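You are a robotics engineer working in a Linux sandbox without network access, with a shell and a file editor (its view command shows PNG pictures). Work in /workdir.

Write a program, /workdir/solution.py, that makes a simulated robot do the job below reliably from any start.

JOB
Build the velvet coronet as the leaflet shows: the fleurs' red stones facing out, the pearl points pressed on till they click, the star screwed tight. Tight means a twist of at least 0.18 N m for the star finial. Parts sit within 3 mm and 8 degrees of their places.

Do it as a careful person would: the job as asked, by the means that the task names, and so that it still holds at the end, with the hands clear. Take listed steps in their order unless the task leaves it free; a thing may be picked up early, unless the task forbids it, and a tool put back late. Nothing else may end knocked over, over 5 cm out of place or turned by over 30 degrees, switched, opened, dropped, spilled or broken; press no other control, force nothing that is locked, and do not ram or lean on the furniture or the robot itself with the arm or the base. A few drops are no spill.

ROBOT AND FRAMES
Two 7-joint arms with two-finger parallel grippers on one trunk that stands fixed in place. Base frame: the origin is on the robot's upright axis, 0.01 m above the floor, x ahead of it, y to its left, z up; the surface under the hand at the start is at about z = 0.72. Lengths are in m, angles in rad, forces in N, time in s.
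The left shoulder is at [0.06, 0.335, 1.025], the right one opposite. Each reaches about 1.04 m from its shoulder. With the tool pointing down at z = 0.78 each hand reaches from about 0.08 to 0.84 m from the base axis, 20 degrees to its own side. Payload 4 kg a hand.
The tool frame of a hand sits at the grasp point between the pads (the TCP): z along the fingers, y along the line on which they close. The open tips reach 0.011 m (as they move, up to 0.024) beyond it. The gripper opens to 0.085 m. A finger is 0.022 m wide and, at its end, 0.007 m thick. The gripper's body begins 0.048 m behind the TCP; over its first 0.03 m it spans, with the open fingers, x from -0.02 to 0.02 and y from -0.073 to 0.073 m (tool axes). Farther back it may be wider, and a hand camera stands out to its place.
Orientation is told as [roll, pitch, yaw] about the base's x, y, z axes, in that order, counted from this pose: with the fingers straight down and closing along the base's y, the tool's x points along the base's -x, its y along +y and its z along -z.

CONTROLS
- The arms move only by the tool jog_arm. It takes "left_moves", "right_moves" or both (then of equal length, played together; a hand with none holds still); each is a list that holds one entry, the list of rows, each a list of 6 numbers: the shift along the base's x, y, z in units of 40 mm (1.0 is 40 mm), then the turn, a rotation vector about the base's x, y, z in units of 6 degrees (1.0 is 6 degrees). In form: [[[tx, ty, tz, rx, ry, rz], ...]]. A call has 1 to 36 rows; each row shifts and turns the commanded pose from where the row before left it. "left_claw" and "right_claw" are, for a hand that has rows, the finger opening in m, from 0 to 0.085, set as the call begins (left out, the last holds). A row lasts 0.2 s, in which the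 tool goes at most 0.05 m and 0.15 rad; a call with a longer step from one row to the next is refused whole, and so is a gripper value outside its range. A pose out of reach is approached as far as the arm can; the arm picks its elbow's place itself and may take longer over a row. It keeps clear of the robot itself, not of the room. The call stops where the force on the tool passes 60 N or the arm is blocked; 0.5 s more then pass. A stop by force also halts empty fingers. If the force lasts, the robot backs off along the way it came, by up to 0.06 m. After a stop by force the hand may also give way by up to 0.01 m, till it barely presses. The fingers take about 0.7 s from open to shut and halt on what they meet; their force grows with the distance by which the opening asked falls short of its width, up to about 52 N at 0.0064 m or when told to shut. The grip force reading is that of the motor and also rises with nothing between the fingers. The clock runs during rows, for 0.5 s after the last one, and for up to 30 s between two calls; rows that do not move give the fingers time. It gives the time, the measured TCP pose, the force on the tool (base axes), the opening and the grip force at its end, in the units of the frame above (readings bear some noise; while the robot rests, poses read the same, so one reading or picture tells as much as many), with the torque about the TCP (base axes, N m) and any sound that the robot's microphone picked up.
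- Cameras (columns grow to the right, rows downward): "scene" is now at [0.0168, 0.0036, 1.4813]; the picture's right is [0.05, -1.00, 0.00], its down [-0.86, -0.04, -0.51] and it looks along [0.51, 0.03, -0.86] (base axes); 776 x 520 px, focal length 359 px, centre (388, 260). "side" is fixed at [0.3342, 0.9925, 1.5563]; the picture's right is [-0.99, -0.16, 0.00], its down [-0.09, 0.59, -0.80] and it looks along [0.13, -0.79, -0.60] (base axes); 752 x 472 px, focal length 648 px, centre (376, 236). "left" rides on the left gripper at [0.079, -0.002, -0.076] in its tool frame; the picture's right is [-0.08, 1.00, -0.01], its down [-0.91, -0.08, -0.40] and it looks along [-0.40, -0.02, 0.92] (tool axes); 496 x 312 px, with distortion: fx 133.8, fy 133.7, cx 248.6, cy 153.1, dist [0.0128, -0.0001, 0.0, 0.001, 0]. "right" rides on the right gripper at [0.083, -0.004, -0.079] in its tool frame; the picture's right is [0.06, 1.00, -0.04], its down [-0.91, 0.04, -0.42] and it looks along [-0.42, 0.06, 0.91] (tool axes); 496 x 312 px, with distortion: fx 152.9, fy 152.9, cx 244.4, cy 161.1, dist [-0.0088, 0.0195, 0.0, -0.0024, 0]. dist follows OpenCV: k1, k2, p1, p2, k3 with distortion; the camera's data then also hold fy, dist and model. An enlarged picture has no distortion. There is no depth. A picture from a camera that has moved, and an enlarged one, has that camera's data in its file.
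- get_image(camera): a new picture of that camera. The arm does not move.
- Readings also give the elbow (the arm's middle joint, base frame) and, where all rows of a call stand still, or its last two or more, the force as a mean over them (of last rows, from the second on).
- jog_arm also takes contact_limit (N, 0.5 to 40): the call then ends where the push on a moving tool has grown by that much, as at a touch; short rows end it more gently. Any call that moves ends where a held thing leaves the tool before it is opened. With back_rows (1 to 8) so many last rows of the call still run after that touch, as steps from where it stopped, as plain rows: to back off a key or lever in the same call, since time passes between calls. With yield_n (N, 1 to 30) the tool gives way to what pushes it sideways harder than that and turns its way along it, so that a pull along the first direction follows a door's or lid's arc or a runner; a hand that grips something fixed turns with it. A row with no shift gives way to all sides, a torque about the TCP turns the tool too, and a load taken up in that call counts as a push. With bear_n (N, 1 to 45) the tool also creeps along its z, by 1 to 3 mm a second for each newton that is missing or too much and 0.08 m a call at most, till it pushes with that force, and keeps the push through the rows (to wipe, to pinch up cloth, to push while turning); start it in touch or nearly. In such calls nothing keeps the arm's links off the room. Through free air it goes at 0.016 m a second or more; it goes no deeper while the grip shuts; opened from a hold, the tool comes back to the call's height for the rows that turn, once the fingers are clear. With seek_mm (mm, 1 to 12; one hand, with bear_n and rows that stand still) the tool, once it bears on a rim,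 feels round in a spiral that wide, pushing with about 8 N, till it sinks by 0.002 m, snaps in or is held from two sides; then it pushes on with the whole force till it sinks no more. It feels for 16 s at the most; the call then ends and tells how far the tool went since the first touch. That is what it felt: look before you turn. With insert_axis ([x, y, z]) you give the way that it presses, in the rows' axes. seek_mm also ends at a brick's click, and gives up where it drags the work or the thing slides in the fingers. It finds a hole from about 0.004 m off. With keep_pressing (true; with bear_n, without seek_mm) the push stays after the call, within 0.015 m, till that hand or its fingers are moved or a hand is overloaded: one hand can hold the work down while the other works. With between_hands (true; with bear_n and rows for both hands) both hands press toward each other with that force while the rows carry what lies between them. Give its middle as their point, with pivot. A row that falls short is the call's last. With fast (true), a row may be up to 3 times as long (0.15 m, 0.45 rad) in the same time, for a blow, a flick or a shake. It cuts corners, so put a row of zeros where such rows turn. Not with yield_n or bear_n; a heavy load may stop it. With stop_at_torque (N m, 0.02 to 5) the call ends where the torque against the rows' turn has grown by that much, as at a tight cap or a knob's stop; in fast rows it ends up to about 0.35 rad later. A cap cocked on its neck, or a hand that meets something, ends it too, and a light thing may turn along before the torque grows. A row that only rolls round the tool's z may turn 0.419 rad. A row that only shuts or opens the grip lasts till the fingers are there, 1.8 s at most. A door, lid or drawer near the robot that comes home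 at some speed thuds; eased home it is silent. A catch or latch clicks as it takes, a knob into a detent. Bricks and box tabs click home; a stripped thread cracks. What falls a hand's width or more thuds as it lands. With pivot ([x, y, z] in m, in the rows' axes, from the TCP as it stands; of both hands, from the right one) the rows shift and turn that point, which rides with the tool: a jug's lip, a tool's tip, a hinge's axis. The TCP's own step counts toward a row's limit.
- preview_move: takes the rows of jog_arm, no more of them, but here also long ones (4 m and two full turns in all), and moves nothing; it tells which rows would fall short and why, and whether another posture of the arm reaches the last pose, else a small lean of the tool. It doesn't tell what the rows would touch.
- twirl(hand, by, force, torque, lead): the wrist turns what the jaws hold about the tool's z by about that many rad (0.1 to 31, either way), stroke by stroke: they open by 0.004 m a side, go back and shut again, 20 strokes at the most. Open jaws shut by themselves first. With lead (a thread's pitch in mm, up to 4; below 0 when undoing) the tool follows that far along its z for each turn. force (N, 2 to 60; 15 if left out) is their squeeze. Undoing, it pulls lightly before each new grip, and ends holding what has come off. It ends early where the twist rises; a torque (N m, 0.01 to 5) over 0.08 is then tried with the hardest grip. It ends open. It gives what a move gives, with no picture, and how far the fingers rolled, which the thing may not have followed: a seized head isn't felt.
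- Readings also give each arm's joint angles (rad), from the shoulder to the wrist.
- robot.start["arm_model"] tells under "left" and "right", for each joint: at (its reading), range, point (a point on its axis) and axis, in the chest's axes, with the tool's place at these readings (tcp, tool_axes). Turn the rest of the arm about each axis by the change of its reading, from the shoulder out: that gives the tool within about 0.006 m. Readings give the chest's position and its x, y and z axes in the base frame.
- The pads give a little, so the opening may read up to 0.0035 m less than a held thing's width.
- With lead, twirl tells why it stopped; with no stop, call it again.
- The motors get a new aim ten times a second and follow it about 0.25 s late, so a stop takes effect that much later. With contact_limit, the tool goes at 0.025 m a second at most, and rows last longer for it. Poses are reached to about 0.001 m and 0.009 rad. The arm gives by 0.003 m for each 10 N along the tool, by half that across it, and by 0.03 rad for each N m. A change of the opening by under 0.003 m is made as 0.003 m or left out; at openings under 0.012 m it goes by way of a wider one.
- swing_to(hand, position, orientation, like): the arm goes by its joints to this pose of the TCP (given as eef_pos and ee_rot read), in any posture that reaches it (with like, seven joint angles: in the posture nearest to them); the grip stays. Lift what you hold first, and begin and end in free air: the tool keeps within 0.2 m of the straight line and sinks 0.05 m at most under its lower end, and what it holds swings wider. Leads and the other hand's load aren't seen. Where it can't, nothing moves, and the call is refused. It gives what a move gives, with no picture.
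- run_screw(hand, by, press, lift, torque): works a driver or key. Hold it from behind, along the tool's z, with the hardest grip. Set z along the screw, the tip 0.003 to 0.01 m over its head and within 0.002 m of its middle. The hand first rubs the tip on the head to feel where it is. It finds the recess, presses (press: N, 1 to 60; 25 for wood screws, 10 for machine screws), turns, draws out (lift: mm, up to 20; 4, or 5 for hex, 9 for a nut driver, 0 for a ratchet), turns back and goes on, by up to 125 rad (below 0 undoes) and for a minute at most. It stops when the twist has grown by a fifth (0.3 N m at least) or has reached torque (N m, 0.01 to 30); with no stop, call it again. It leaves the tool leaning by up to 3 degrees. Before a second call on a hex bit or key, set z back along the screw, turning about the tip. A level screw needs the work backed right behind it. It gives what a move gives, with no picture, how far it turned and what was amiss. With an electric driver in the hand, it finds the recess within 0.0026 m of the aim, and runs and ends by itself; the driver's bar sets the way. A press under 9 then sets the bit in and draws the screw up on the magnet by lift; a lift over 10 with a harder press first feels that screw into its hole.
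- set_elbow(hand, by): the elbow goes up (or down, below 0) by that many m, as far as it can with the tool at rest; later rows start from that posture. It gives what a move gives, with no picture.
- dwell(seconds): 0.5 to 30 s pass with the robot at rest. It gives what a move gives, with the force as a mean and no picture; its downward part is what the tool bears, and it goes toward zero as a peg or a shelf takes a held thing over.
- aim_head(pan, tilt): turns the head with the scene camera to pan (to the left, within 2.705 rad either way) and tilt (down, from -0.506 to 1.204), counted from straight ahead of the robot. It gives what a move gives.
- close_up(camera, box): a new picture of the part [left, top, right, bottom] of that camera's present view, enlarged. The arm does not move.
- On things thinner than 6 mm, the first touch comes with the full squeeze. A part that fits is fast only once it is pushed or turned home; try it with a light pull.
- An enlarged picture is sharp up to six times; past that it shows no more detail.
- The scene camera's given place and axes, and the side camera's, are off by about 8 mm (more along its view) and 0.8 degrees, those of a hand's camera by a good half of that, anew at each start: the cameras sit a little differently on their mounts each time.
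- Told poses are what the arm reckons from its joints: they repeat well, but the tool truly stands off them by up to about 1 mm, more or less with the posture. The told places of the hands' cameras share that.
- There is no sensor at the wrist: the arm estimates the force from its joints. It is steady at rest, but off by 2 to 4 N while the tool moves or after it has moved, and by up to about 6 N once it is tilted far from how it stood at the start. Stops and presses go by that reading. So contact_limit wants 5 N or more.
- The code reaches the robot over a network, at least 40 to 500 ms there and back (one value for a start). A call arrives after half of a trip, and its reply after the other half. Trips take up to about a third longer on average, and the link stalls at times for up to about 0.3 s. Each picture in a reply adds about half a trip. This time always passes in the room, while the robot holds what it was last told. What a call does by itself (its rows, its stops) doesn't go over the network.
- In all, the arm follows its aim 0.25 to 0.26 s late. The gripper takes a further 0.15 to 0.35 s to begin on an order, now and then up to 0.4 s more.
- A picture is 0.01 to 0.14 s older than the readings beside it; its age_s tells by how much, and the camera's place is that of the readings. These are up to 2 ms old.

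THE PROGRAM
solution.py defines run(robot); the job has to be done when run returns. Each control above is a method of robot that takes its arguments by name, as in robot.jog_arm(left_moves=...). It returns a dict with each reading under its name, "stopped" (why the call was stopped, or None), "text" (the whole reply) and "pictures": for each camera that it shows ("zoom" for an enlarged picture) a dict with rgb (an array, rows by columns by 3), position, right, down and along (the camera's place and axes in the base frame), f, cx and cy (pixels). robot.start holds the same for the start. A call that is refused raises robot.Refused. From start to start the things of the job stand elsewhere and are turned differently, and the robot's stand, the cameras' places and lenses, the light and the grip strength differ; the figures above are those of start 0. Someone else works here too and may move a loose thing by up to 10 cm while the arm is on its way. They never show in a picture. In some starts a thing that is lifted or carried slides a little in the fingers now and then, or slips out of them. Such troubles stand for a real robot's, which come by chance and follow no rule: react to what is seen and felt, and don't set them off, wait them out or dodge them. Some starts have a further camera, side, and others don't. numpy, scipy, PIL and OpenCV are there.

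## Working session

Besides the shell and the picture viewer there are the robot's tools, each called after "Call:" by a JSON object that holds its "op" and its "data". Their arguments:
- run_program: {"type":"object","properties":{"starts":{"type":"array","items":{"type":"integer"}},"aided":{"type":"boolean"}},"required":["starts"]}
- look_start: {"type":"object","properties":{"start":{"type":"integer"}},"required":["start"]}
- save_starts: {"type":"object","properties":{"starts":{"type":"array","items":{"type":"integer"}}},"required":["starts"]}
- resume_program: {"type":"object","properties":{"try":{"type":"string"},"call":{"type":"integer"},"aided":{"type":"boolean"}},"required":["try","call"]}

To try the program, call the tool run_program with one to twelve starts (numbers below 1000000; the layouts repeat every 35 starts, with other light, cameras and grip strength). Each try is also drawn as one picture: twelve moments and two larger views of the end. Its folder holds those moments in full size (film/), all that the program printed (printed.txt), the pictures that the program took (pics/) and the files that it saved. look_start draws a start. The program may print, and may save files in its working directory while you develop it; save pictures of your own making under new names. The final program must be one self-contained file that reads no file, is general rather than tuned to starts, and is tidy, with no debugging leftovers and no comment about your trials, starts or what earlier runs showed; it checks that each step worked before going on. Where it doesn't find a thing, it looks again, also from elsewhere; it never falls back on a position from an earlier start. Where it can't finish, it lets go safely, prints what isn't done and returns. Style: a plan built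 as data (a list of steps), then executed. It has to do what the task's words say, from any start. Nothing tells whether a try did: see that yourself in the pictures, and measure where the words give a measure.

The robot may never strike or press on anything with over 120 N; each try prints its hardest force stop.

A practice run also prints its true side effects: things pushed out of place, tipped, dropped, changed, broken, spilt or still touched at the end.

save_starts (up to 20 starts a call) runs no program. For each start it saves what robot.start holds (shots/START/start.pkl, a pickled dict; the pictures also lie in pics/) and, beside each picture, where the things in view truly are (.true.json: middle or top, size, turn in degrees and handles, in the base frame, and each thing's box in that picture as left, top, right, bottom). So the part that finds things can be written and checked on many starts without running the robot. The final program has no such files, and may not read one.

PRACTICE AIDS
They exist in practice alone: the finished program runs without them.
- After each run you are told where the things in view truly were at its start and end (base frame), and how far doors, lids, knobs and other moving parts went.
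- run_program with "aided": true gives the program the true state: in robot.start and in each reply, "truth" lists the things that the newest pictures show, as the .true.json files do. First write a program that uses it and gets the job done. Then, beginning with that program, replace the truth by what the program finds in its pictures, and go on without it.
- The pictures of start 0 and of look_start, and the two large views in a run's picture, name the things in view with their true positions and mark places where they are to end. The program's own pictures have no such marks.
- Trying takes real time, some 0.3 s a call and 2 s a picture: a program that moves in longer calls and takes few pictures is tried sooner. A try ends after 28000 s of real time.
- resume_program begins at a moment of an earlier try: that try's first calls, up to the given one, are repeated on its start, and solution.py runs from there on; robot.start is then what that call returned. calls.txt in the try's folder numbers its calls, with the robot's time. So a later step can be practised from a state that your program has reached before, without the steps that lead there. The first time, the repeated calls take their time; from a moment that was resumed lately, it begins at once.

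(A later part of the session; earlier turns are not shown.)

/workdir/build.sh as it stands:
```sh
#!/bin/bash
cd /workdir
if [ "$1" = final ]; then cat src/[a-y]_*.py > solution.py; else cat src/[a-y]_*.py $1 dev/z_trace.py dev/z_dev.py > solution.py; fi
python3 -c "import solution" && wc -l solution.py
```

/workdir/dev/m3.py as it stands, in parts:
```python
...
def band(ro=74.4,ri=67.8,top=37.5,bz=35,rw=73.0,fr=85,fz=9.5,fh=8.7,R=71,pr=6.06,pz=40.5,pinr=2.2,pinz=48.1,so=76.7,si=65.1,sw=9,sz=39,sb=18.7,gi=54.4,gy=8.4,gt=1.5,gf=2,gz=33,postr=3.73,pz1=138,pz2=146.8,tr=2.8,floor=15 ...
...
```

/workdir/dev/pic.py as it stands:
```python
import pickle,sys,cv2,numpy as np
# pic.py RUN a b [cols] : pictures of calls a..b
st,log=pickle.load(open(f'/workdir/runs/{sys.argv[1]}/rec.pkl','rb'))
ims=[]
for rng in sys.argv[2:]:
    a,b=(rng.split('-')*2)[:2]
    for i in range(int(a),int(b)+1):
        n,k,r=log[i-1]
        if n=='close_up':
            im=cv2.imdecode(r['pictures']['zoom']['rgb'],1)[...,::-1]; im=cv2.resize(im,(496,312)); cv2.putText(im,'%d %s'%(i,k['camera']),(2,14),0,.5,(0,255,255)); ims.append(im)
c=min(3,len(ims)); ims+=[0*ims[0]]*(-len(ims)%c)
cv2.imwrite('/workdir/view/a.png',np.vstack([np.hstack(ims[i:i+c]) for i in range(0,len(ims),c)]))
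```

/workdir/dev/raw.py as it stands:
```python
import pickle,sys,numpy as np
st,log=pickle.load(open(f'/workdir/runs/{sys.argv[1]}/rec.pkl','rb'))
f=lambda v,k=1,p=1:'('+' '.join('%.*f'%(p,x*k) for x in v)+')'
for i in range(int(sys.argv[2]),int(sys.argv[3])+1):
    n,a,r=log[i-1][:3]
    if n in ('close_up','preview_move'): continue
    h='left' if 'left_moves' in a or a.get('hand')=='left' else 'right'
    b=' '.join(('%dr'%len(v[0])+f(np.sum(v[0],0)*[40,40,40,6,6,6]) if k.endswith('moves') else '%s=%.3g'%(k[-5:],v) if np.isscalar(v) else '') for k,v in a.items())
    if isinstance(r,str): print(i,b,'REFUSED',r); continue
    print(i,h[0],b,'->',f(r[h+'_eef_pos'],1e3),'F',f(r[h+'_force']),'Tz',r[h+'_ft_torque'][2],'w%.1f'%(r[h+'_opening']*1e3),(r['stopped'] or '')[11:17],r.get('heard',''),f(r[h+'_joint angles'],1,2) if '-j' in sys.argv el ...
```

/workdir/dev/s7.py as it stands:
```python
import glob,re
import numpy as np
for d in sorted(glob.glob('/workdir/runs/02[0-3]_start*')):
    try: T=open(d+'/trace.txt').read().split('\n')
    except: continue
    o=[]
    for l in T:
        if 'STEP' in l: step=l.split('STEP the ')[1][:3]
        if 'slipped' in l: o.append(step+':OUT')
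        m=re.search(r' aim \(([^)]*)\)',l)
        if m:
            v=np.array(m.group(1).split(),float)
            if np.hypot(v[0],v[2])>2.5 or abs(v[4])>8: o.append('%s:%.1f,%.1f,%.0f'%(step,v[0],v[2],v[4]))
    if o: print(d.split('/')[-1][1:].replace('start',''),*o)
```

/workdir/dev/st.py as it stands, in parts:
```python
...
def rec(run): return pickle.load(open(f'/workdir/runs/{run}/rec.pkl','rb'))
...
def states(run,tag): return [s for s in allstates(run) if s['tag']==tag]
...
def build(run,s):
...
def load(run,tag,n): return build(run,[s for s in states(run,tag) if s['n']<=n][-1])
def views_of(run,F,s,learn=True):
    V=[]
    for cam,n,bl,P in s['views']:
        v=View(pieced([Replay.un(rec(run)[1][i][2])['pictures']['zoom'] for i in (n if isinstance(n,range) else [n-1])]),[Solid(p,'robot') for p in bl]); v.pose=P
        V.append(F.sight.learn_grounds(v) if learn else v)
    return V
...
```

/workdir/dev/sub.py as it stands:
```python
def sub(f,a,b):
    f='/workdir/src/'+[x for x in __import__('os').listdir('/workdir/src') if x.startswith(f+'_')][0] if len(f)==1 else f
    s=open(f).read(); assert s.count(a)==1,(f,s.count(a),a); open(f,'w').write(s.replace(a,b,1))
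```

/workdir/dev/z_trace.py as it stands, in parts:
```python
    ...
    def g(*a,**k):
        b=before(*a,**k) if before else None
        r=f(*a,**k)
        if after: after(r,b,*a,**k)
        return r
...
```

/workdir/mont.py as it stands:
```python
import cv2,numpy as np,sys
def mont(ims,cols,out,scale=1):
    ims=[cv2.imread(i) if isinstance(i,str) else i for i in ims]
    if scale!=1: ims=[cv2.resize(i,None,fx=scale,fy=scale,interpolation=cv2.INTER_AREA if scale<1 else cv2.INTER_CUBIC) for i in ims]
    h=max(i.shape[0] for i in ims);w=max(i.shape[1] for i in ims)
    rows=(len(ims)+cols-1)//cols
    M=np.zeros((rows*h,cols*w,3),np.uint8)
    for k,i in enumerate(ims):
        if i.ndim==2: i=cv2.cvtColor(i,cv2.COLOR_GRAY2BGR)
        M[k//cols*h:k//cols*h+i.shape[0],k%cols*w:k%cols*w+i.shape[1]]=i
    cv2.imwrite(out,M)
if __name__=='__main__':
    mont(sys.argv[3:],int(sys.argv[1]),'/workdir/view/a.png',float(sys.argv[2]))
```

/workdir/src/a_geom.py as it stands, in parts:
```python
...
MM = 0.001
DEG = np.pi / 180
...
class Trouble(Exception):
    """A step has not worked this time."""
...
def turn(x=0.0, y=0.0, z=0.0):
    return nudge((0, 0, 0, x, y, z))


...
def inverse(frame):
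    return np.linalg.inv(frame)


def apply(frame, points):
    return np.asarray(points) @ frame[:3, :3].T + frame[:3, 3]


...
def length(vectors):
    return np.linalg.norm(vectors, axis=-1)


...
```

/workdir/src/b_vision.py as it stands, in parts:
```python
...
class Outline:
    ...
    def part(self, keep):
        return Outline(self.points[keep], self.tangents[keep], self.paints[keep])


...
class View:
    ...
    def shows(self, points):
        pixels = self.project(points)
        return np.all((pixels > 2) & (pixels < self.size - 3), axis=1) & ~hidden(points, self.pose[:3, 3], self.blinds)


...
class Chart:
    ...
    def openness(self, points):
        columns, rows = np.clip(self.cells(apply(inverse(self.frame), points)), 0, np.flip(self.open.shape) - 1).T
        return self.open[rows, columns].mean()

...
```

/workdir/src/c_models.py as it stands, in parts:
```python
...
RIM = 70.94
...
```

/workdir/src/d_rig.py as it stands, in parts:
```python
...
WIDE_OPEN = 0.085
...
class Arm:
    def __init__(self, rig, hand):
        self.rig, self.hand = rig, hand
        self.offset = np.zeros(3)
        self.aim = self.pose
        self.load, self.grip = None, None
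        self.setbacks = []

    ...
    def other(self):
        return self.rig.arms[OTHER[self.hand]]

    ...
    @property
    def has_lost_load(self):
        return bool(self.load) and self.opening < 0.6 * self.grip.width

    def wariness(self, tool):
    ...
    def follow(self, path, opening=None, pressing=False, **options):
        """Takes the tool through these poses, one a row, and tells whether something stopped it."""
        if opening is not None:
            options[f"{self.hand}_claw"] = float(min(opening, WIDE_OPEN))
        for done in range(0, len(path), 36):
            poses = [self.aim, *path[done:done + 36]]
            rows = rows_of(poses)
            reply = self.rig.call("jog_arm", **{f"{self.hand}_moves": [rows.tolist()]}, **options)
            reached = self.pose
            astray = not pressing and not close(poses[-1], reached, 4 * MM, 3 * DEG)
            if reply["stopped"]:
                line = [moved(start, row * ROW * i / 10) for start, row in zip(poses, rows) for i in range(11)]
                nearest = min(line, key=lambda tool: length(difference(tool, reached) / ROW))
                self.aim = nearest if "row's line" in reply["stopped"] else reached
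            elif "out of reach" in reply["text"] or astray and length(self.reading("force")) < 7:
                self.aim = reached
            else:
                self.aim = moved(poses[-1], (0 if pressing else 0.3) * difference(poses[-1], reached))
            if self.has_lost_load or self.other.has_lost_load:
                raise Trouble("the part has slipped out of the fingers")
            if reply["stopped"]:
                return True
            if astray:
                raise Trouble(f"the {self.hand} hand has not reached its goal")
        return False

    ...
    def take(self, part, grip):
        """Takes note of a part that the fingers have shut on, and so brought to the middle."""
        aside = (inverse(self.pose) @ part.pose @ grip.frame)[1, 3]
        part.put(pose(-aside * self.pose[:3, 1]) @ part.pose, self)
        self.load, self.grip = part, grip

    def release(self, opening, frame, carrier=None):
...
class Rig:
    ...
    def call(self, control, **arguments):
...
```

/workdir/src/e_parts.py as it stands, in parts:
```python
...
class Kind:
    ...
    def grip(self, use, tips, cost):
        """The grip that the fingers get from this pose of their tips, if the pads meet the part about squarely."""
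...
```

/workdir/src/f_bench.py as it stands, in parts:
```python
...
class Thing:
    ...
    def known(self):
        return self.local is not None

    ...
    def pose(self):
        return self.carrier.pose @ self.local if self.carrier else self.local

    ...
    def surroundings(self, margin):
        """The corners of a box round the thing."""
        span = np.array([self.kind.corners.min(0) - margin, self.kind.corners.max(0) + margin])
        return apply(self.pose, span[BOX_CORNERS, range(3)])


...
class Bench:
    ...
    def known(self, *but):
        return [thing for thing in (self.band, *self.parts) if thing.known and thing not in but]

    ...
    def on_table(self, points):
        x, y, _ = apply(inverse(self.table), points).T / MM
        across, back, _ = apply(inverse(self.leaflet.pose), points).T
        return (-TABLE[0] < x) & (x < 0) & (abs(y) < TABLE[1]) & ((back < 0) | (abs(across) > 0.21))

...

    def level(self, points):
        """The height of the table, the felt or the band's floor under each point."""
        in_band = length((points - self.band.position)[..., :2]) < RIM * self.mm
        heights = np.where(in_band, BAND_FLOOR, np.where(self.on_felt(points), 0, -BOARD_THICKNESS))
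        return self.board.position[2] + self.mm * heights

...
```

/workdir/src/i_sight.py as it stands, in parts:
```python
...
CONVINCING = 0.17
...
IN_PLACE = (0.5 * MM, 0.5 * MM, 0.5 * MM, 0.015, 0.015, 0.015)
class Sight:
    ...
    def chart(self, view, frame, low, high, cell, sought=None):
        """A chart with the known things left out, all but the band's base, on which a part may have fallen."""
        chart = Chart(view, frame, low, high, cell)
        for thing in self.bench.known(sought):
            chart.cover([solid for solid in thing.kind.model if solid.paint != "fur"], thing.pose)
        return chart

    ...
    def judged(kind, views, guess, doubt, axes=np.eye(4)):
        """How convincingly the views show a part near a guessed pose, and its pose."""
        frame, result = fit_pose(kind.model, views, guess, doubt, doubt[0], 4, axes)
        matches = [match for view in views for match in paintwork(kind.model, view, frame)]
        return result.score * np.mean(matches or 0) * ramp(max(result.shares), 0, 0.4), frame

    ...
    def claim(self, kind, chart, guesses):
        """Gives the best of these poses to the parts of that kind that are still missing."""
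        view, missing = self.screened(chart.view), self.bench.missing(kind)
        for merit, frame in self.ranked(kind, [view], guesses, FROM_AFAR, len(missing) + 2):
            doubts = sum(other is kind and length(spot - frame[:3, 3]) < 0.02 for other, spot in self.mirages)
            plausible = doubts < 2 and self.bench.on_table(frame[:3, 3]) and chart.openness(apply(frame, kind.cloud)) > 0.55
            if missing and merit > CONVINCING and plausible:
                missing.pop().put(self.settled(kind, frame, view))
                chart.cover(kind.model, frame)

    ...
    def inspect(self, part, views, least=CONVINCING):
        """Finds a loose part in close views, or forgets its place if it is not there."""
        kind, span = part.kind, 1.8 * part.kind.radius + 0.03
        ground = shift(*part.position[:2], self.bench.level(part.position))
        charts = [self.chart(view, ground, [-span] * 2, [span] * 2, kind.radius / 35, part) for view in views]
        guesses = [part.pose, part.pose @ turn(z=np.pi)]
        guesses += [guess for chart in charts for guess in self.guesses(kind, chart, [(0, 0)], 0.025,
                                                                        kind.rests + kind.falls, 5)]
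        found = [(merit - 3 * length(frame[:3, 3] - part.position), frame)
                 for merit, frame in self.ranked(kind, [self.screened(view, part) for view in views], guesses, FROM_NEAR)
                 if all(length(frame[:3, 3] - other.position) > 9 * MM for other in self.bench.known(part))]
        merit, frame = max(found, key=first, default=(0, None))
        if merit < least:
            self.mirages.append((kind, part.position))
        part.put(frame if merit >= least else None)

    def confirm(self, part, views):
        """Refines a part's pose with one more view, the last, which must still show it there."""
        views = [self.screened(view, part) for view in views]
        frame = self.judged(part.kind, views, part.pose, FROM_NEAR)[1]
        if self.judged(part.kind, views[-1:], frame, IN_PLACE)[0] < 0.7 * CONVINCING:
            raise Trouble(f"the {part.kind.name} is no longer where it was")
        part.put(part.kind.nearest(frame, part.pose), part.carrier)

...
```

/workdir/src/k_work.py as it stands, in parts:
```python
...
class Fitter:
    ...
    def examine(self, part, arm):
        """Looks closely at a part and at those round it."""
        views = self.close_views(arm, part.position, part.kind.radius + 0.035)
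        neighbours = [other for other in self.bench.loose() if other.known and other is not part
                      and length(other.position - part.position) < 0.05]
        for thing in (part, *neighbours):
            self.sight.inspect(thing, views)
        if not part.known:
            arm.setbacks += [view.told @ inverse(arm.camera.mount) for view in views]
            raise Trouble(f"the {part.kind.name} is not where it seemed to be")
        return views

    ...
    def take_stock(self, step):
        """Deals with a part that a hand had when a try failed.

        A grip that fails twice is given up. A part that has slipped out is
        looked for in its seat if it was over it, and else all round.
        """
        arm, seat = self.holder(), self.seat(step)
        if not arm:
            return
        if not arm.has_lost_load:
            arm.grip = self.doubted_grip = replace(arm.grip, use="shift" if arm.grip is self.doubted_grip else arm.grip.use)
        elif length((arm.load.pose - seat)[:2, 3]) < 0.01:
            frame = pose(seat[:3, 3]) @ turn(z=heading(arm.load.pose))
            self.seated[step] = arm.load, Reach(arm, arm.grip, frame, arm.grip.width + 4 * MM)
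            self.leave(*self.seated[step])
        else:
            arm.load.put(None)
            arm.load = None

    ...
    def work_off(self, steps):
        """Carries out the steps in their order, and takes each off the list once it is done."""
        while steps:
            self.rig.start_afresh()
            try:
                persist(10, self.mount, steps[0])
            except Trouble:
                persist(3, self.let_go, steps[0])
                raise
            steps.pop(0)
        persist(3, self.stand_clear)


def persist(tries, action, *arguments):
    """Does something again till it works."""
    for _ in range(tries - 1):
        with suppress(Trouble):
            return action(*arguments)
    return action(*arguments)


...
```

View /workdir/view/a.png

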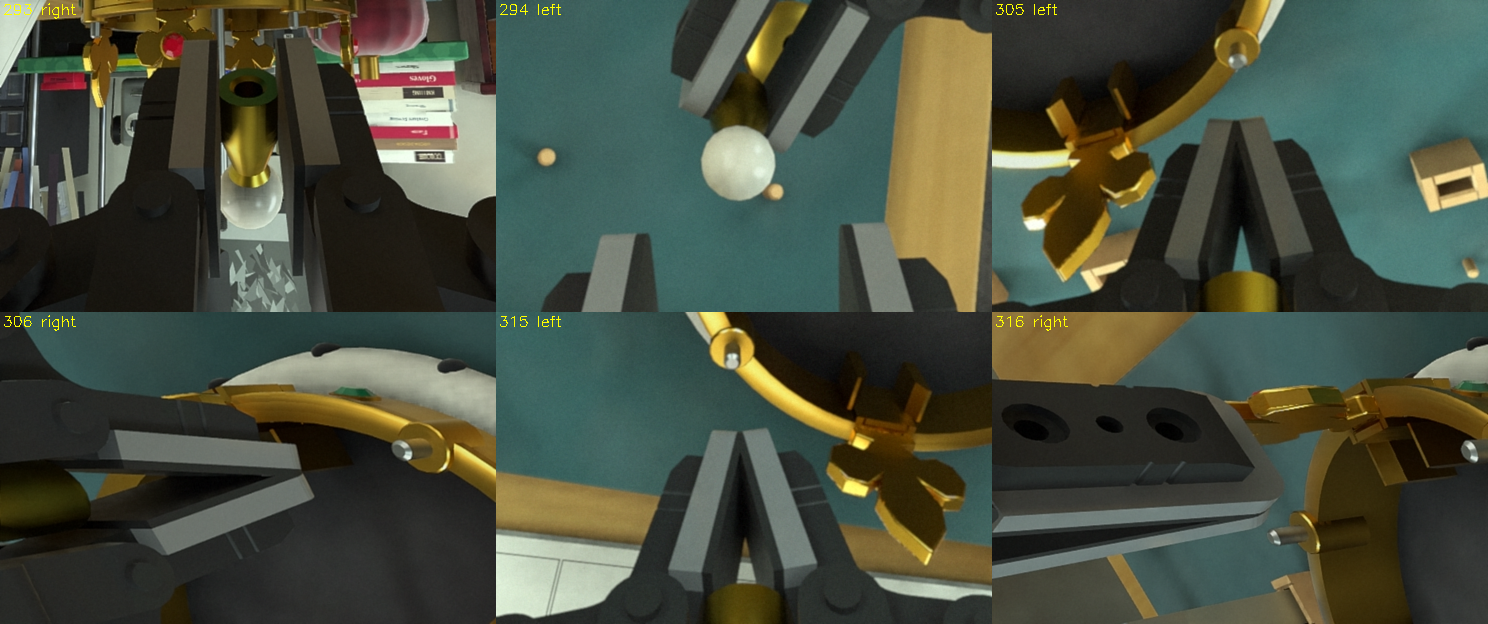

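```bash
cd /workdir && for s in 35 43 77 80 81 83 84 85 86 87; do echo "== $s: $(grep -h 'TROUBLE\|inplace False\|passed\|blocked' runs/028_start$s/trace.txt | sed 's/TROUBLE //; s/the //g; s/ out of fingers//; s/ where it seemed to be/ there/; s/ degrees//; s/(.*//' | cut -c1-50 | tr '\n' ';' | cut -c1-900)"; done; for s in 45 46 52 70 71 73 74 76 82; do echo "== $s: $(grep -h 'TROUBLE\|inplace False\|passed\|blocked' runs/027_start$s/trace.txt | sed 's/TROUBLE //; s/the //g; s/ out of fingers//; s/ where it seemed to be/ there/; s/ degrees//; s/(.*//' | cut -c1-50 | tr '\n' ';' | cut -c1-600)"; done
```

```text
== 35: [432] part has slipped;[460] part has slipped;
== 43: 
== 77: [670]  inplace False 0.47 ;
== 80: [269] part has slipped;[787]  inplace False 0.64 ;
== 81: [99] part has slipped;[171]  inplace False 0.16 ;[187]  inplace False 0.13 ;[187] fleur at 180 is not in its place;[201] fleur is not there;[221] fleur is not there;[227] fleur is not there;[247] fleur is not there;[253] fleur is not there;[271] fleur is not there;[277] fleur is not there;[297] fleur is not there;[315] fleur is not there;[335] fleur is not there;[341] fleur is not there;[359] fleur is not there;[365] fleur is not there;[401] right hand has not reached its goal;[403] right hand has not reached its goal;[405] right hand has not reached its goal;[448] fleur is not there;[492] part has slipped;
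== 83: [669]  inplace False 0.65 ;
== 84: [94] part has slipped;
== 85: [226] pearl point at 45 has not gone in;[392] pearl point is no longer where it was;[398] pearl point is not there;[423] pearl point is no longer where it was;[432] pearl point is no longer where it was;[443] pearl point is no longer where it was;
== 86: [302] pearl point cannot be made out in fingers;[312] pearl point cannot be made out in fingers;[373] fingers have not got hold of part;[603] part has slipped;
== 87: [210]   ! jog_arm arm was blocked snap;[258]   ! jog_arm arm was blocked snap;[425] dome has not gone in;
== 45: 
== 46: [294] part has slipped;[427] part has slipped;[575] part has slipped;
== 52: [65] part has slipped;[79] fleur is not there;[346] part has slipped;[541] part has slipped;
== 70: 
== 71: [506] star is no longer where it was;[512] star is not there;[545] right hand has not reached its goal;
== 73: [52] band has moved;
== 74: [700]  inplace False 0.53 ;
== 76: [518] part has slipped;[755]  inplace False 0.52 ;
== 82: [195] part has slipped;[571] part has slipped;
```

```bash
cd /workdir && t() { awk -F'[][]' -v a=$2 -v b=$3 '$2>=a && $2<=b' runs/$1/trace.txt | grep -v "! jog_arm touch\|STEP" | sed 's/ pe:.*//; s/ do:.*//' | cut -c1-130; }; t 028_start81 130 222 | grep -v TROUBLE; echo ...; t 028_start81 385 410; echo; t 028_start85 384 456
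```

```text
[135]  aim (-0.2 -0.3 -0.4 0.9 -0.4 -0.4) band (-0.2 -0.2 -0.1) e(-0.1 0.4 0.8) t0/0 part e(0.2 0.0 -0.3) t1/0
[135]  insert left fit tilt1 w4 open8 cost 1.3
[137]  inserted (0.7 -0.6 0.0 -0.2 -0.2 -0.0) F (-0.3 1.5 0.9)
[142]  inplace True 0.37 (0.2 -0.3 0.9 -0.2 0.9 -0.1) e(0.4 0.5 -1.0) t0/0
[150]  inspect fleur (155.3 80.4 29.8) 0.24 e(-1.1 -0.1 1.7) t5/73
[153]  confirm (1.1 0.0 -2.1 0.8 -1.3 1.1) 0.40 low -4.10 e(-0.0 -0.1 -0.3) t6/73
[153]  close_in right fit tilt5 w4 open18 cost 1.5
[155]  gripped 4.70 (0.3 0.0 0.3 -0.3 0.2 0.2)
[164]  aim (0.3 0.0 -0.8 -0.1 3.6 -1.1) band (0.5 -0.1 0.0) e(0.4 0.3 0.8) t0/0 part e(0.2 1.1 -0.3) t3/68
[164]  insert right fit tilt5 w4 open12 cost 1.3
[166]  inserted (0.7 0.8 2.1 0.1 -0.3 -0.0) F (1.0 -0.1 0.9)
[171]  inplace False 0.16 (0.5 0.5 2.8 -1.0 2.4 -1.3) e(-1.7 0.8 -3.0) t0/64
[187]  inplace False 0.13 (-0.4 0.5 1.6 12.0 7.9 -2.6) e(-2.0 1.1 -3.0) t0/64
[187]  inspect fleur  0.00 LOST
[195] survey fl:159,12 fl:155,37
[201]  inspect fleur  0.00 LOST
[201]  inspect fleur (154.8 35.3 32.6) 0.54 e(0.2 1.1 -0.4) t0/0
[215] survey fl:-119,74 fl:155,35
[221]  inspect fleur  0.00 LOST
[221] survey fl:-72,-151 fl:155,35
...
[385]  inspect fleur (-379.1 23.7 -4.9) 0.26 e(59.9 300.0 -66.8) t89/64
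[393]  inspect fleur (154.9 35.2 32.8) 0.54 e(0.1 1.0 -0.2) t0/0
[396]  confirm (0.2 -0.1 -0.2 0.3 -0.7 0.1) 0.40 low 1.25 e(0.2 0.9 -0.4) t0/0
[396]  close_in right fit tilt0 w4 open18 cost 1.3
[398]  gripped 4.70 (-0.5 0.5 0.8 -0.1 0.0 -0.0)
[401] TROUBLE the right hand has not reached its goal
[403] TROUBLE the right hand has not reached its goal
[403]  laying right shift tilt1 w4 open18 cost 2.3 (-110.0 -90.0 32.3)
[405] TROUBLE the right hand has not reached its goal
[405]  laying right shift tilt1 w4 open18 cost 2.3 (-110.0 -90.0 32.3)

[389]  inspect pearl point (-59.7 -99.7 7.1) 0.57 e(0.4 0.9 0.8) t89/88
[392] TROUBLE the pearl point is no longer where it was
[398]  inspect pearl point  0.00 LOST
[398] TROUBLE the pearl point is not where it seemed to be
[406] survey
[412]  inspect pearl point (8.9 -97.4 6.7) 0.50 e(-0.1 1.2 0.4) t88/88
[420]  inspect pearl point (8.8 -97.7 7.5) 0.50 e(-0.4 1.4 1.2) t88/88
[423] TROUBLE the pearl point is no longer where it was
[429]  inspect pearl point (8.6 -97.7 7.2) 0.50 e(-0.5 1.5 0.9) t89/88
[432] TROUBLE the pearl point is no longer where it was
[438]  inspect pearl point (8.7 -97.7 7.0) 0.49 e(-0.4 1.4 0.7) t88/88
[443] TROUBLE the pearl point is no longer where it was
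[449]  inspect pearl point (8.9 -97.4 6.7) 0.49 e(-0.2 1.2 0.4) t88/88
[454]  confirm (-0.1 -0.2 -0.4 0.1 0.0 0.3) 0.64 low -0.24 e(-0.2 1.1 -0.0) t88/88
[454]  close_in left shift tilt0 w34 open48 cost 10.6
[456]  gripped 32.80 (-0.4 -1.1 -0.3 -0.1 -0.1 0.1)
```

```bash
cd /workdir && python3 dev/pic.py 028_start81 145-153 170-171 180-187 && cp view/a.png view/b.png && python3 dev/pic.py 028_start85 423 432 443 && python3 mont.py 1 0.8 view/b.png view/a.png; python3 - <<'EOF'
import cv2
a=cv2.imread('/workdir/view/a.png'); cv2.imwrite('/workdir/view/a.png',a[:1000])
EOF
python3 dev/raw.py 028_start81 399 408 | cut -c1-200; python3 - <<'EOF'
import pickle
st,log=pickle.load(open('/workdir/runs/028_start81/rec.pkl','rb'))
for i in (399,401,403,405,407): r=log[i-1][2]; print(i,r.get('right_joint angles'),r.get('right_ee_rot'),r['text'].split('\n')[0][:150])
EOF
```

```text
399 r 4r(0.0 0.0 30.0 0.0 0.0 0.0) -> (569.2 -148.6 843.2) F (1.1 -0.5 1.8) Tz -0.05 w4.7   
401 r 21r(-6.5 232.0 26.8 -0.2 0.3 0.8) -> (563.5 86.9 884.2) F (-0.7 3.2 17.8) Tz 0.15 w4.7   
403 r 2r(-0.2 -1.2 -4.5 -0.3 0.3 -0.0) -> (564.9 84.2 877.9) F (1.2 1.8 16.9) Tz 0.0 w4.7   
405 r 6r(-85.4 46.1 -39.2 -0.1 0.2 6.6) -> (475.8 127.9 825.1) F (0.7 1.4 1.7) Tz -0.01 w4.7   
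407 r 2r(2.1 1.6 7.5 0.5 -0.6 0.3) -> (478.4 130.3 832.9) F (1.3 0.2 0.8) Tz -0.03 w4.7   
408 r 8r(-0.1 -0.3 -21.4 -0.0 0.0 -0.1) limit=10 -> (478.3 129.4 811.5) F (-0.1 1.2 1.3) Tz 0.03 w4.7   
399 [0.67, 0.799, 0.592, 1.454, -0.48, 1.044, -0.103] [0.004, -0.007, 3.011] clock: 750.7
401 [0.888, 0.995, 0.571, 0.855, -0.487, 1.388, -0.572] [-0.01, 0.002, 3.028] clock: 756.3
403 [0.887, 1.005, 0.572, 0.852, -0.482, 1.389, -0.572] [0.002, 0.0, 3.027] clock: 758.0
405 [1.065, 0.988, 0.55, 1.08, -0.487, 1.218, -0.553] [0.016, -0.021, 3.136] clock: 760.5
407 [1.065, 0.979, 0.55, 1.073, -0.482, 1.22, -0.548] [0.007, -0.011, -3.138] clock: 762.3
```

View /workdir/view/a.png

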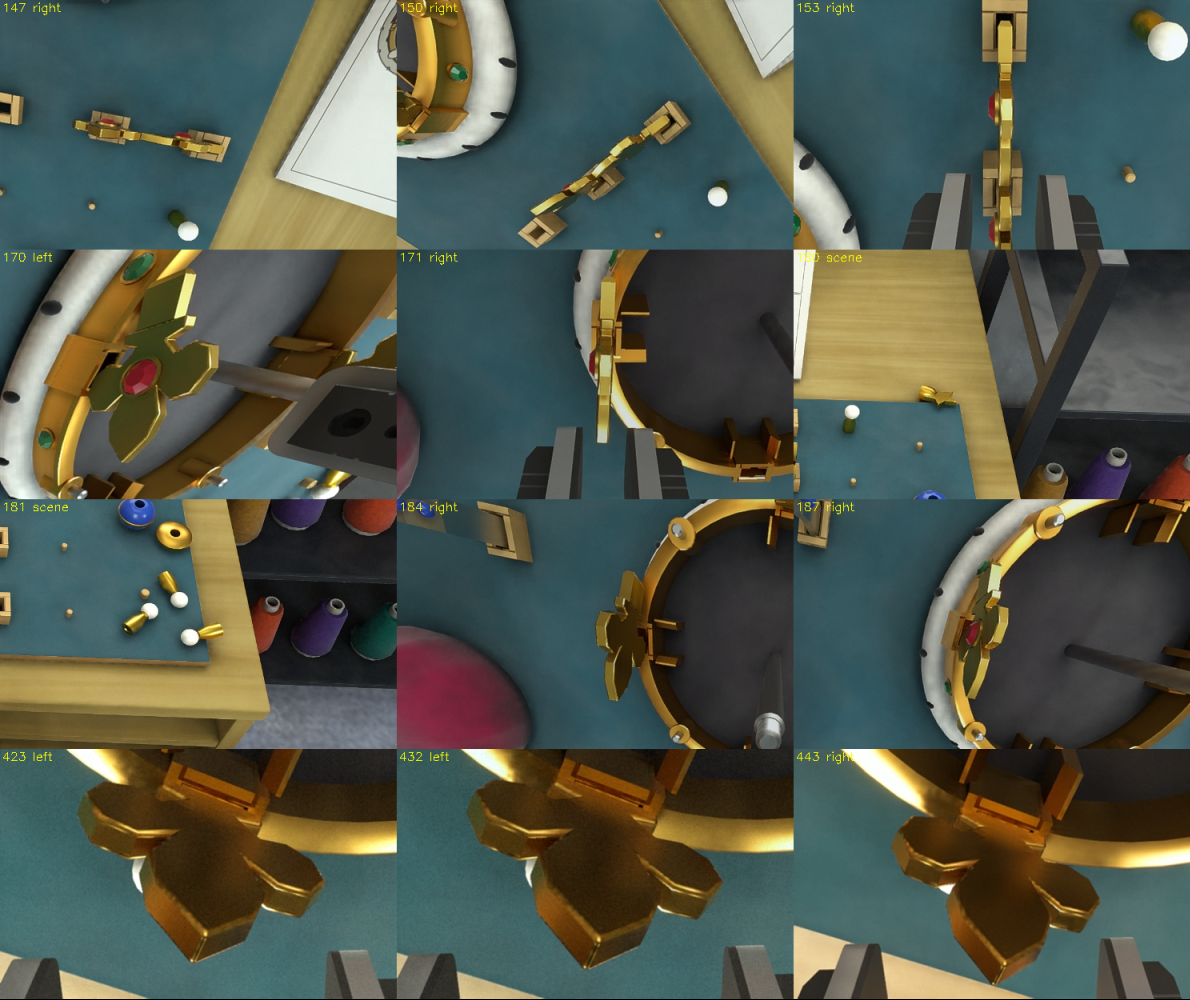

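```bash
cd /workdir && python3 - <<'EOF'
import glob,re,collections
n=collections.Counter(); ev=collections.defaultdict(list)
for d in sorted(glob.glob('runs/02[023678]_start*')):
    try: T=open(d+'/trace.txt').read().split('\n')
    except: continue
    ho=False; key=None
    for l in T:
        if 'STEP' in l: step=l.split('STEP the ')[1][:4]
        if 'hand_over' in l: ho=True
        if 'close_in' in l:
            key=(step,l.split()[3],'handed' if ho else ''); ho=False; n[key]+=1; new=True
        if ('slipped' in l and '026' not in d) or 'made out in the f' in l or 'aim (0.0 0.0 0.0 0.0 0.0 0.0)' in l:
            if new: ev[key].append(d[6:8]+'_'+d.split('start')[1]+('' if 'slipped' in l else 'L'))
            new=False
for k in sorted(n): print(k,n[k],*ev[k])
EOF
```

```text
('coll', 'fit', '') 62 20_17 22_0 22_12 22_8 23_16 23_16 27_52 28_35 28_35
('coll', 'fit', 'handed') 1 22_0
('coll', 'pass', '') 1
('dome', 'fit', '') 69 22_14 23_41
('fleu', 'fit', '') 288 20_17 20_17 22_6 26_35L 27_52 28_78 28_81 28_84
('fleu', 'fit', 'handed') 12
('fleu', 'pass', '') 14 28_81
('fleu', 'shift', '') 4
('gold', 'fit', '') 72 27_46
('gold', 'fit', 'handed') 7
('gold', 'pass', '') 8
('gold', 'shift', '') 4
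('orb ', 'fit', '') 52 27_75
('pear', 'fit', '') 60
('pear', 'fit', 'handed') 203 22_12L 26_40L 27_82 28_78L 28_79 28_80 28_86L
('pear', 'pass', '') 211 22_14 23_15 23_16 23_41 27_46 27_52 27_75
('pear', 'pass', 'handed') 4
('pear', 'shift', '') 41 23_14 23_15
('pear', 'shift', 'handed') 2
('silv', 'fit', '') 60 23_14 23_15
('star', 'fit', '') 616
('star', 'fit', 'handed') 39
('star', 'pass', '') 43 27_35 27_46 27_82 28_86
('star', 'pass', 'handed') 2
('star', 'shift', '') 31 22_14 27_76
('star', 'shift', 'handed') 1
```

```bash
cd /workdir/dev && export OMP_NUM_THREADS=1 && cat > c1.py <<'EOF'
import glob,re,pickle,sys,numpy as np
from scipy.spatial.transform import Rotation as R
name=sys.argv[1]; use=sys.argv[2]
ok=[]
for d in sorted(glob.glob('/workdir/runs/02[2378]_start*')):
    T=open(d+'/trace.txt').read().split('\n'); S=[s for s in pickle.load(open(d+'/states.pkl','rb')) if s['tag']=='close_in']
    cur=None; out=[]; nsl=sum('slipped' in l for l in T)
    for l in T:
        if 'STEP' in l: step=l.split('STEP the ')[1][:4]
        if 'confirm' in l: conf=l.split(' e(')[-1]
        if 'close_in' in l:
            n=int(l[1:l.index(']')]); cur=None
            if step==name and l.split()[3]==use:
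                s=[s for s in S if s['n']==n][0]; g=s['reach']['grip']; p=np.linalg.inv(g['frame'])[:3,3]*1e3
                tip=np.sqrt(57.15**2-(g['width']*500-5.5)**2)-33
                cur=[d.split('/')[-1][1:].replace('start',''),n,'x%.1f d%.1f'%(p[0],tip-p[2]),' '.join(l.split()[4:6]),'e('+conf]; out.append(cur)
        if cur and 'gripped' in l: cur.append('g'+l.split()[2]+' z'+l.split()[5])
        if cur and 'slipped' in l: cur.append('SLIP +%d (%d in run)'%(int(l[1:l.index(']')])-cur[1],nsl)); cur=None
    for c in out:
        if 'SLIP' in c[-1]: print(*c)
        else: ok.append(c[2]+' '+c[3].split()[0])
print('; '.join(sorted(ok)))
EOF
python3 c1.py coll fit; python3 c1.py star pass | head -5
```

```text
22_0 434 x-7.5 d3.3 tilt2 w30 e(1.8 0.3 -0.9) t28/28 g30.00 z-0.3 SLIP +5 (2 in run)
22_0 466 x-0.0 d3.3 tilt35 w30 e(1.3 1.1 -0.6) t35/145 g29.60 z0.2 SLIP +8 (2 in run)Traceback (most recent call last):
  File "/workdir/dev/c1.py", line 6, in <module>
    T=open(d+'/trace.txt').read().split('\n'); S=[s for s in pickle.load(open(d+'/states.pkl','rb')) if s['tag']=='close_in']
                                                                         ~~~~^^^^^^^^^^^^^^^^^^^^^^
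FileNotFoundError: [Errno 2] No such file or directory: '/workdir/runs/022_start1/states.pkl'
Traceback (most recent call last):
  File "/workdir/dev/c1.py", line 6, in <module>
    T=open(d+'/trace.txt').read().split('\n'); S=[s for s in pickle.load(open(d+'/states.pkl','rb')) if s['tag']=='close_in']
                                                                         ~~~~^^^^^^^^^^^^^^^^^^^^^^
FileNotFoundError: [Errno 2] No such file or directory: '/workdir/runs/022_start1/states.pkl'
```

```bash
cd /workdir/dev && export OMP_NUM_THREADS=1 && sed -i "s#for d in sorted(glob.glob('/workdir/runs/02\[2378\]_start\*')):#for d in [f[:-11] for f in sorted(glob.glob('/workdir/runs/0*_start*/states.pkl')) if f[14:17]>='022' and f[14:17] not in ('024','025','026')]:#" c1.py && python3 c1.py coll fit; python3 c1.py star pass | head -4 | cut -c1-150; grep -n "def collar_model" -A5 ../src/c_models.py
```

```text
22_0 434 x-7.5 d3.3 tilt2 w30 e(1.8 0.3 -0.9) t28/28 g30.00 z-0.3 SLIP +5 (2 in run)
22_0 466 x-0.0 d3.3 tilt35 w30 e(1.3 1.1 -0.6) t35/145 g29.60 z0.2 SLIP +8 (2 in run)
22_12 589 x-0.0 d2.0 tilt6 w30 e(-0.5 0.2 0.4) t6/0 g29.60 z0.6 SLIP +3 (1 in run)
22_8 574 x-0.0 d3.3 tilt1 w32 e(-0.1 0.0 0.1) t1/0 g31.10 z1.5 SLIP +5 (1 in run)
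23_16 485 x-0.0 d3.3 tilt5 w32 e(0.5 -0.0 -0.2) t1/0 g30.70 z1.2 SLIP +5 (3 in run)
23_16 507 x-0.0 d3.3 tilt5 w32 e(-0.1 -0.4 0.0) t1/0 g30.70 z0.3 SLIP +5 (3 in run)
27_52 536 x-0.0 d3.3 tilt0 w31 e(-0.2 -0.6 0.2) t1/0 g30.90 z0.7 SLIP +5 (3 in run)
28_35 427 x-7.5 d3.3 tilt3 w30 e(0.7 0.4 -0.2) t28/28 g30.00 z0.7 SLIP +5 (2 in run)
28_35 457 x-0.0 d3.3 tilt1 w30 e(0.3 0.2 0.0) t1/0 g30.00 z0.8 SLIP +3 (2 in run)
x-0.0 d2.0 tilt1; x-0.0 d3.3 tilt0; x-0.0 d3.3 tilt1; x-0.0 d3.3 tilt1; x-0.0 d3.3 tilt1; x-0.0 d3.3 tilt1; x-0.0 d3.3 tilt1; x-0.0 d3.3 tilt1; x-0.0 d3.3 tilt1; x-0.0 d3.3 tilt1; x-0.0 d3.3 tilt1; x-0.0 d3.3 tilt1; x-0.0 d3.3 tilt1; x-0.0 d3.3 tilt1; x-0.0 d3.3 tilt2; x-0.0 d3.3 tilt2; x-0.0 d3.3 tilt2; x-0.0 d3.3 tilt3; x-0.0 d3.3 tilt3; x-0.0 d3.3 tilt5; x-0.0 d3.3 tilt5; x-0.0 d3.3 tilt5; x-0.0 d3.3 tilt5; x-0.0 d3.3 tilt5; x-0.0 d3.3 tilt5; x-0.0 d3.3 tilt6; x-0.0 d3.3 tilt6; x-4.0 d3.3 tilt1; x-7.5 d3.3 tilt1; x-7.5 d3.3 tilt1; x-7.5 d3.3 tilt1; x-7.5 d3.3 tilt1; x-7.5 d3.3 tilt12; x-7.5 d3.3 tilt2; x-7.5 d3.3 tilt3; x4.0 d2.0 tilt9; x7.5 d3.3 tilt12; x7.5 d3.3 tilt13; x7.5 d3.3 tilt14; x7.5 d3.3 tilt16; x7.5 d3.3 tilt16; x7.5 d3.3 tilt16
27_35 533 x16.6 d5.4 tilt27 w19 e(0.4 -0.1 0.3) t101/100 g20.00 z-0.1 SLIP +5 (1 in run)
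27_46 570 x-17.6 d4.0 tilt11 w20 e(-0.5 0.9 0.1) t100/100 g21.10 z-0.5 SLIP +5 (3 in run)
27_82 566 x-16.5 d-0.3 tilt9 w19 e(1.1 -0.4 0.5) t100/100 g19.50 z-0.2 SLIP +5 (2 in run)
28_86 598 x-17.5 d4.0 tilt13 w20 e(0.4 0.3 0.1) t100/100 g20.80 z-0.2 SLIP +5 (1 in run)
153:def collar_model():
154-    return [lathe([(9, 0), (15.14, 3), (15.14, 6.6), (9, 9.6)], "gold"), hole(4.26, 0), hole(4.26, 9.6)]
155-
156-
157-def orb_model():
158-    half = [(15.43, 0), (14.54, 5.5), (11.48, 10.5), (8.88, 13.3)]
```

```bash
cd /workdir/dev && sed -i 's/02\[0-3\]_start/02[02378]_start/' s7.py && python3 s7.py | tr '\n' '|'; echo; for f in ../runs/02[2378]_*/trace.txt; do sed -n '/STEP the collar/,/STEP the orb/p' $f | grep -m1 " aim" | sed 's/.* aim (//; s/).*//' | awk '{printf "%s,%s,%.0f ", $1,$3,$5}'; done; echo; cat s5.py | head -30
```

```text
20_17 fle:OUT fle:OUT gol:-3.5,4.0,-4 col:OUT|20_6 fle:-2.1,3.1,-2 dom:-2.3,5.8,-1|20_8 sil:0.5,2.9,-3|20_9 col:-0.3,2.8,-3|22_0 fle:8.1,16.6,-3 col:OUT col:OUT|22_12 pea:-1.0,-3.5,0 sil:-2.7,3.3,-2 gol:-4.7,1.3,-4 col:OUT orb:0.6,5.8,-13|22_13 orb:-0.3,0.1,8|22_14 pea:OUT dom:OUT sta:OUT sta:9.8,2.7,-46|22_6 fle:OUT sil:-1.5,2.4,-2|22_8 fle:-0.6,3.5,-4 col:OUT|23_14 pea:OUT sil:OUT orb:-0.1,-2.5,-0|23_15 pea:OUT pea:OUT sil:OUT|23_16 pea:OUT col:OUT col:OUT|23_41 fle:-2.4,4.7,-2 pea:OUT dom:OUT|23_6 fle:-1.6,3.8,-1 pea:2.5,0.9,0|27_35 gol:-1.5,2.7,-3 sta:OUT|27_46 pea:OUT dom:-0.2,3.4,-0 gol:OUT sta:OUT|27_52 fle:OUT fle:-0.4,4.6,0 pea:OUT col:OUT|27_70 fle:2.9,6.6,-1|27_74 pea:0.1,-15.4,-1|27_75 fle:-0.3,7.0,2 pea:OUT sil:-2.9,3.5,-4 orb:OUT|27_76 sta:OUT|27_82 pea:OUT sil:-3.4,4.3,-4 sta:OUT|28_35 col:OUT col:OUT|28_77 pea:-2.5,2.1,-2|28_78 fle:OUT|28_79 fle:0.0,10.0,0 pea:OUT|28_80 pea:OUT sil:-2.0,3.7,-4|28_81 fle:OUT fle:OUT|28_83 col:0.3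,0.9,-8|28_84 fle:OUT|28_86 col:-0.0,0.9,-9 sta:OUT|28_87 fle:0.4,3.7,1 dom:-0.6,-2.6,-0|
-0.1,-0.0,-1 -0.4,0.2,-0 -0.3,0.9,-1 -0.5,0.3,-0 -0.5,0.9,-1 -0.2,0.4,-1 0.8,2.1,4 0.1,0.5,-0 0.0,-0.0,0 -0.5,1.2,-1 -0.5,0.9,-1 0.1,0.4,-1 -0.3,0.0,-0 0.2,-0.3,0 -0.3,0.6,-0 -1.2,1.3,-4 0.7,0.3,1 -0.4,-0.5,-1 -0.2,-0.1,0 -0.2,0.0,-1 -0.3,1.0,-0 0.1,-0.1,-0 0.0,-0.6,-0 -0.4,-0.2,3 0.1,0.7,0 0.2,-0.1,0 -0.2,0.6,-0 -0.3,0.2,3 -0.9,0.4,-2 -0.8,0.7,-1 -0.2,-0.1,-0 0.2,0.4,-1 1.2,0.2,-1 -0.3,0.3,-1 -0.2,-0.2,0 -0.3,1.0,-0 -0.8,-0.2,-0 -0.0,0.2,-0 -0.6,-0.0,1 0.3,0.9,-8 -0.0,1.1,-1 -0.3,0.6,1 -0.0,0.9,-9 -0.3,0.6,0 
from st import *
import glob
for d in sorted(glob.glob('/workdir/runs/02[0-3]_start*')):
    run=d.split('/')[-1]
    try: st,log=pickle.load(open(d+'/rec.pkl','rb'))
    except Exception: continue
    T=open(d+'/trace.txt').read().split('\n'); step=''
    band=[t for t in st['truth'] if t['name']=='coronet band'][0]['centre']
    for l in T:
        if 'STEP' in l: step=l.split('STEP the ')[1][:6]
        if 'slipped' in l:
            n=int(l[1:l.index(']')]); name,a,r=log[n-1]
            h=min(('left','right'),key=lambda h:r[h+'_opening'])
            p=np.array(r[h+'_eef_pos'])-band
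            print(run[:3],run[9:],n,step,'r %.0f z %.0f'%(length(p[:2])*1e3,p[2]*1e3+75),end=' | ')
    print('.',end='')
```

```bash
cd /workdir/dev && cat > o1.py <<'EOF'
import glob,pickle,os
out=[];n=0
for f in sorted(glob.glob('/workdir/runs/02[23678]_start*/rec.pkl')):
    try: st,log=pickle.load(open(f,'rb'))
    except Exception: continue
    for h in ('left','right'):
        held=None
        for i,(name,a,r) in enumerate(log):
            if name!='jog_arm' or isinstance(r,str): continue
            c=a.get(h+'_claw'); w=r[h+'_opening']*1e3
            if c is not None:
                if held and 1.2<held[0]-held[1] and held[1]>0.6: out.append('%s@%d %.1f>%.1f'%(f[15:17]+'_'+f.split('start')[1][:-8],held[2],held[0],held[1]))
                held=[w,w,i+1] if c==0 and w>1 else None; n+=bool(held)
            elif held: held[1]=min(held[1],w)
        if held and 1.2<held[0]-held[1] and held[1]>0.6: out.append('%s@%d %.1f>%.1f END'%(f[15:17]+'_'+f.split('start')[1][:-8],held[2],held[0],held[1]))
print(n,'; '.join(out))
EOF
python3 o1.py
```

```text
1697 22_12@364 13.2>9.6; 22_6@609 35.1>28.5; 23_16@312 13.9>10.7; 26_40@293 14.0>10.8; 28_78@296 14.0>11.2; 28_78@467 12.3>8.8 END; 28_79@393 14.1>7.9 END; 28_86@289 14.1>11.2
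```

```bash
cd /workdir && grep -n "^RIM\|^BAND_FLOOR\|RIM, " src/c_models.py | head -3; grep -n "def band_model" -A14 src/c_models.py; cd dev && cat > e32.py <<'EOF'
from sub import sub
sub('d', '''        self.load, self.grip = None, None
        self.setbacks''', '''        self.load, self.grip, self.gripped_at = None, None, 0
        self.setbacks''')
sub('d', '''    def has_lost_load(self):
        return bool(self.load) and self.opening < 0.6 * self.grip.width
''', '''    def has_lost_hold(self):
        return bool(self.load) and self.gripped_at - self.opening > max(2 * MM, 0.12 * self.gripped_at)
''')
sub('d', '''            if self.has_lost_load or self.other.has_lost_load:
                raise Trouble("the part has slipped out of the fingers")''', '''            if self.has_lost_hold or self.other.has_lost_hold:
                raise Trouble("the part has slipped")''')
sub('d', '''        self.load, self.grip = part, grip
''', '''        self.load, self.grip, self.gripped_at = part, grip, self.opening
''')
sub('k', '''        A grip that fails twice is given up. A part that has slipped out is
        looked for in its seat if it was over it, and else all round.
''', '''        A grip that fails twice is given up. A part that has slid up behind the pads is to be
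        let out with the fingers wide open. One that has slipped out is looked for in its seat
        if it was over it, and else all round.
''')
sub('k', '''        if not arm.has_lost_load:
''', '''        self.rig.call("dwell", seconds=0.5)
        if not arm.has_lost_hold:
''')
sub('k', '''        elif length((arm.load.pose - seat)[:2, 3]) < 0.01:
''', '''        elif arm.opening > 1.5 * MM:
            arm.take(arm.load, replace(arm.grip, use="shift", width=WIDE_OPEN - 0.014))
        elif length((arm.load.pose - seat)[:2, 3]) < 0.01:
''')
sub('k', 'persist(10, self.mount', 'persist(14, self.mount')
sub('f', '''    def level(self, points):''', '''    def in_wall(self, point):
        """Whether a point lies in the band's wall or its fur."""
        x, y, z = apply(inverse(self.band.pose), point) / self.mm
        return -7 < np.hypot(x, y) - RIM < 12 and z < 40

    def level(self, points):''')
sub('i', '''            plausible = doubts < 2 and self.bench.on_table(frame[:3, 3]) and chart.openness(apply(frame, kind.cloud)) > 0.55
            if missing and merit > CONVINCING and plausible:
''', '''            plausible = doubts < 2 and self.bench.on_table(frame[:3, 3]) and not self.bench.in_wall(frame[:3, 3])
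            if missing and merit > CONVINCING and plausible and chart.openness(apply(frame, kind.cloud)) > 0.55:
''')
sub('i', '''        guesses = [part.pose, part.pose @ turn(z=np.pi)]
''', '''        guesses = [part.pose @ turn(y=pitch * DEG) @ turn(z=yaw * DEG) for pitch in range(0, 360, 72) for yaw in (0, 180)]
''')
sub('i', '''                 if all(length(frame[:3, 3] - other.position) > 9 * MM for other in self.bench.known(part))]
''', '''                 if all(length(frame[:3, 3] - other.position) > 9 * MM for other in self.bench.known(part))
                 and not self.bench.in_wall(frame[:3, 3])]
''')
sub('i', '''        """Refines a part's pose with one more view, the last, which must still show it there."""
''', '''        """Refines a part's pose with one more view, the last. If that shows the place, the part must still be there."""
''')
sub('i', '''        if self.judged(part.kind, views[-1:], frame, IN_PLACE)[0] < 0.7 * CONVINCING:
''', '''        shown = views[-1].shows(apply(part.pose, part.kind.cloud)).mean() > 0.25
        if shown and self.judged(part.kind, views[-1:], frame, IN_PLACE)[0] < 0.7 * CONVINCING:
''')
sub('k', '''                      and length(other.position - part.position) < 0.05]
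''', '''                      and length(other.position - part.position) < 0.05
                      and any(view.shows(other.surroundings(5 * MM)).all() for view in views)]
''')
EOF
python3 e32.py; grep -n "has_lost_load" ../src/*.py z_*.py x_drop.py; cd ..; ./build.sh
```

```text
5:RIM = 70.94
9:BAND_FLOOR = 19.2
71:def band_model():
72-    guides = [Solid([(x, side * y, z) for x in (54.3, 66) for y, z in ((7.4, 32), (8.1, 32), (10.9, 37), (11.5, 36.5))],
73-                    "gold") for side in (-1, 1)]
74-    walls = [block((54.3, 67), (7.4 * side, 8.1 * side), (19, 32.5), "gold") for side in (-1, 1)]
75-    socket = [block((65.1, 76.7), (-9.07, 9.07), (37.4, 40.4), "gold"),
76-              *guides, *plain([block((65.1, 76.7), (-9.07, 9.07), (19, 38.4), "gold"), *walls])]
77-    pin = [disc(6.07, 40.8, 42, "gold"), *plain([disc(4.7, 19, 41, "gold")]),
78-           lathe([(2.25, 42), (2.25, 48.6), (1.25, 49.8)], "steel", 16)]
79-    return [*ring([(67.77, 39.65), (68.25, 40), (74.3, 40), (74.77, 39.65), (71.3, 39)], "gold"),
80-            *plain(ring([(68.5, 15), (68.5, 39.6), (73, 39.6), (73, 15)], "gold")),
81-            lathe([(81.1, 3.2), (83.3, 5), (84.7, 7.9), (85.1, 10.7), (84.7, 13.4), (83.7, 15.8)], "fur", 96),
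82-            *around(socket, 4), *around(placed(shift(RIM), pin), 4, np.pi / 4),
83-            lathe([(3.74, 19), (3.74, 139.3), (2.8, 140.3)], "steel"),
84-            lathe([(2.8, 139.3), (2.8, 147.1), (1.8, 148.1)], "steel")]
85-
2478 solution.py
```

```bash
cd /workdir && sed -i 's/return -7 < np.hypot(x, y) - RIM < 12/return -5 < np.hypot(x, y) - RIM < 12/' src/f_bench.py && ./build.sh && cd dev && cat > i9.py <<'EOF'
from st import *
import time
TN={'fleur':'gold fleur','dome':'velvet dome','collar':'gold collar','orb':'blue orb','star':'star finial'}
def truth_at(run,n):
    for i in range(n-1,-1,-1):
        r=rec(run)[1][i][2]
        if not isinstance(r,str) and r.get('truth'): return r['truth']
for arg in sys.argv[1:]:
    run,*ns=arg.split(':'); ns=[int(n) for n in ns]; good=0; t0=time.time()
    for s0 in states(run,'inspect'):
        if ns and s0['n'] not in ns: continue
        F,s=build(run,s0); p=F.bench.parts[s['part']]; V=views_of(run,F,s)
        F.sight.inspect(p,V)
        if not p.known: print(run,s['n'],p.kind.name,'LOST'); continue
        c=[t for t in truth_at(run,s['n']) if t['name']==TN.get(p.kind.name,p.kind.name)]
        q=apply(p.pose,(p.kind.corners.min(0)+p.kind.corners.max(0))/2)
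        tl=np.degrees(np.arccos(p.pose[2,2]))
        if not c: print(run,s['n'],p.kind.name,'no truth'); continue
        t=min(c,key=lambda t:length(t['centre']-q)); e=length(q-t['centre'])*1e3; dt=abs(tl-t['tilt'])
        if p.kind.reversible: dt=min(dt,abs(180-tl-t['tilt']))
        if ns or e>3 or dt>10: print(run,s['n'],p.kind.name,'e%.1f t%d/%d'%(e,tl,t['tilt']))
        else: good+=1
    print(run,'good',good,'%.0fs'%(time.time()-t0))
EOF
export OMP_NUM_THREADS=1; (python3 i9.py 028_start81:150:187 028_start78:395:462 028_start77 028_start83 028_start84 > /tmp/a.txt &  python3 i9.py 028_start86 028_start87 028_start80 > /tmp/b.txt; wait); cat /tmp/a.txt /tmp/b.txt
```

```text
2478 solution.py
028_start81 150 fleur e0.7 t75/73
028_start81 187 fleur e1.6 t64/64
028_start81 good 0 10s
028_start78 395 pearl point LOST
028_start78 462 pearl point LOST
028_start78 good 0 15s
028_start77 88 fleur e3.3 t0/0
028_start77 good 14 46s
028_start83 good 16 49s
028_start84 good 21 53s
028_start86 good 18 64s
028_start87 good 15 47s
028_start80 good 18 52s
```

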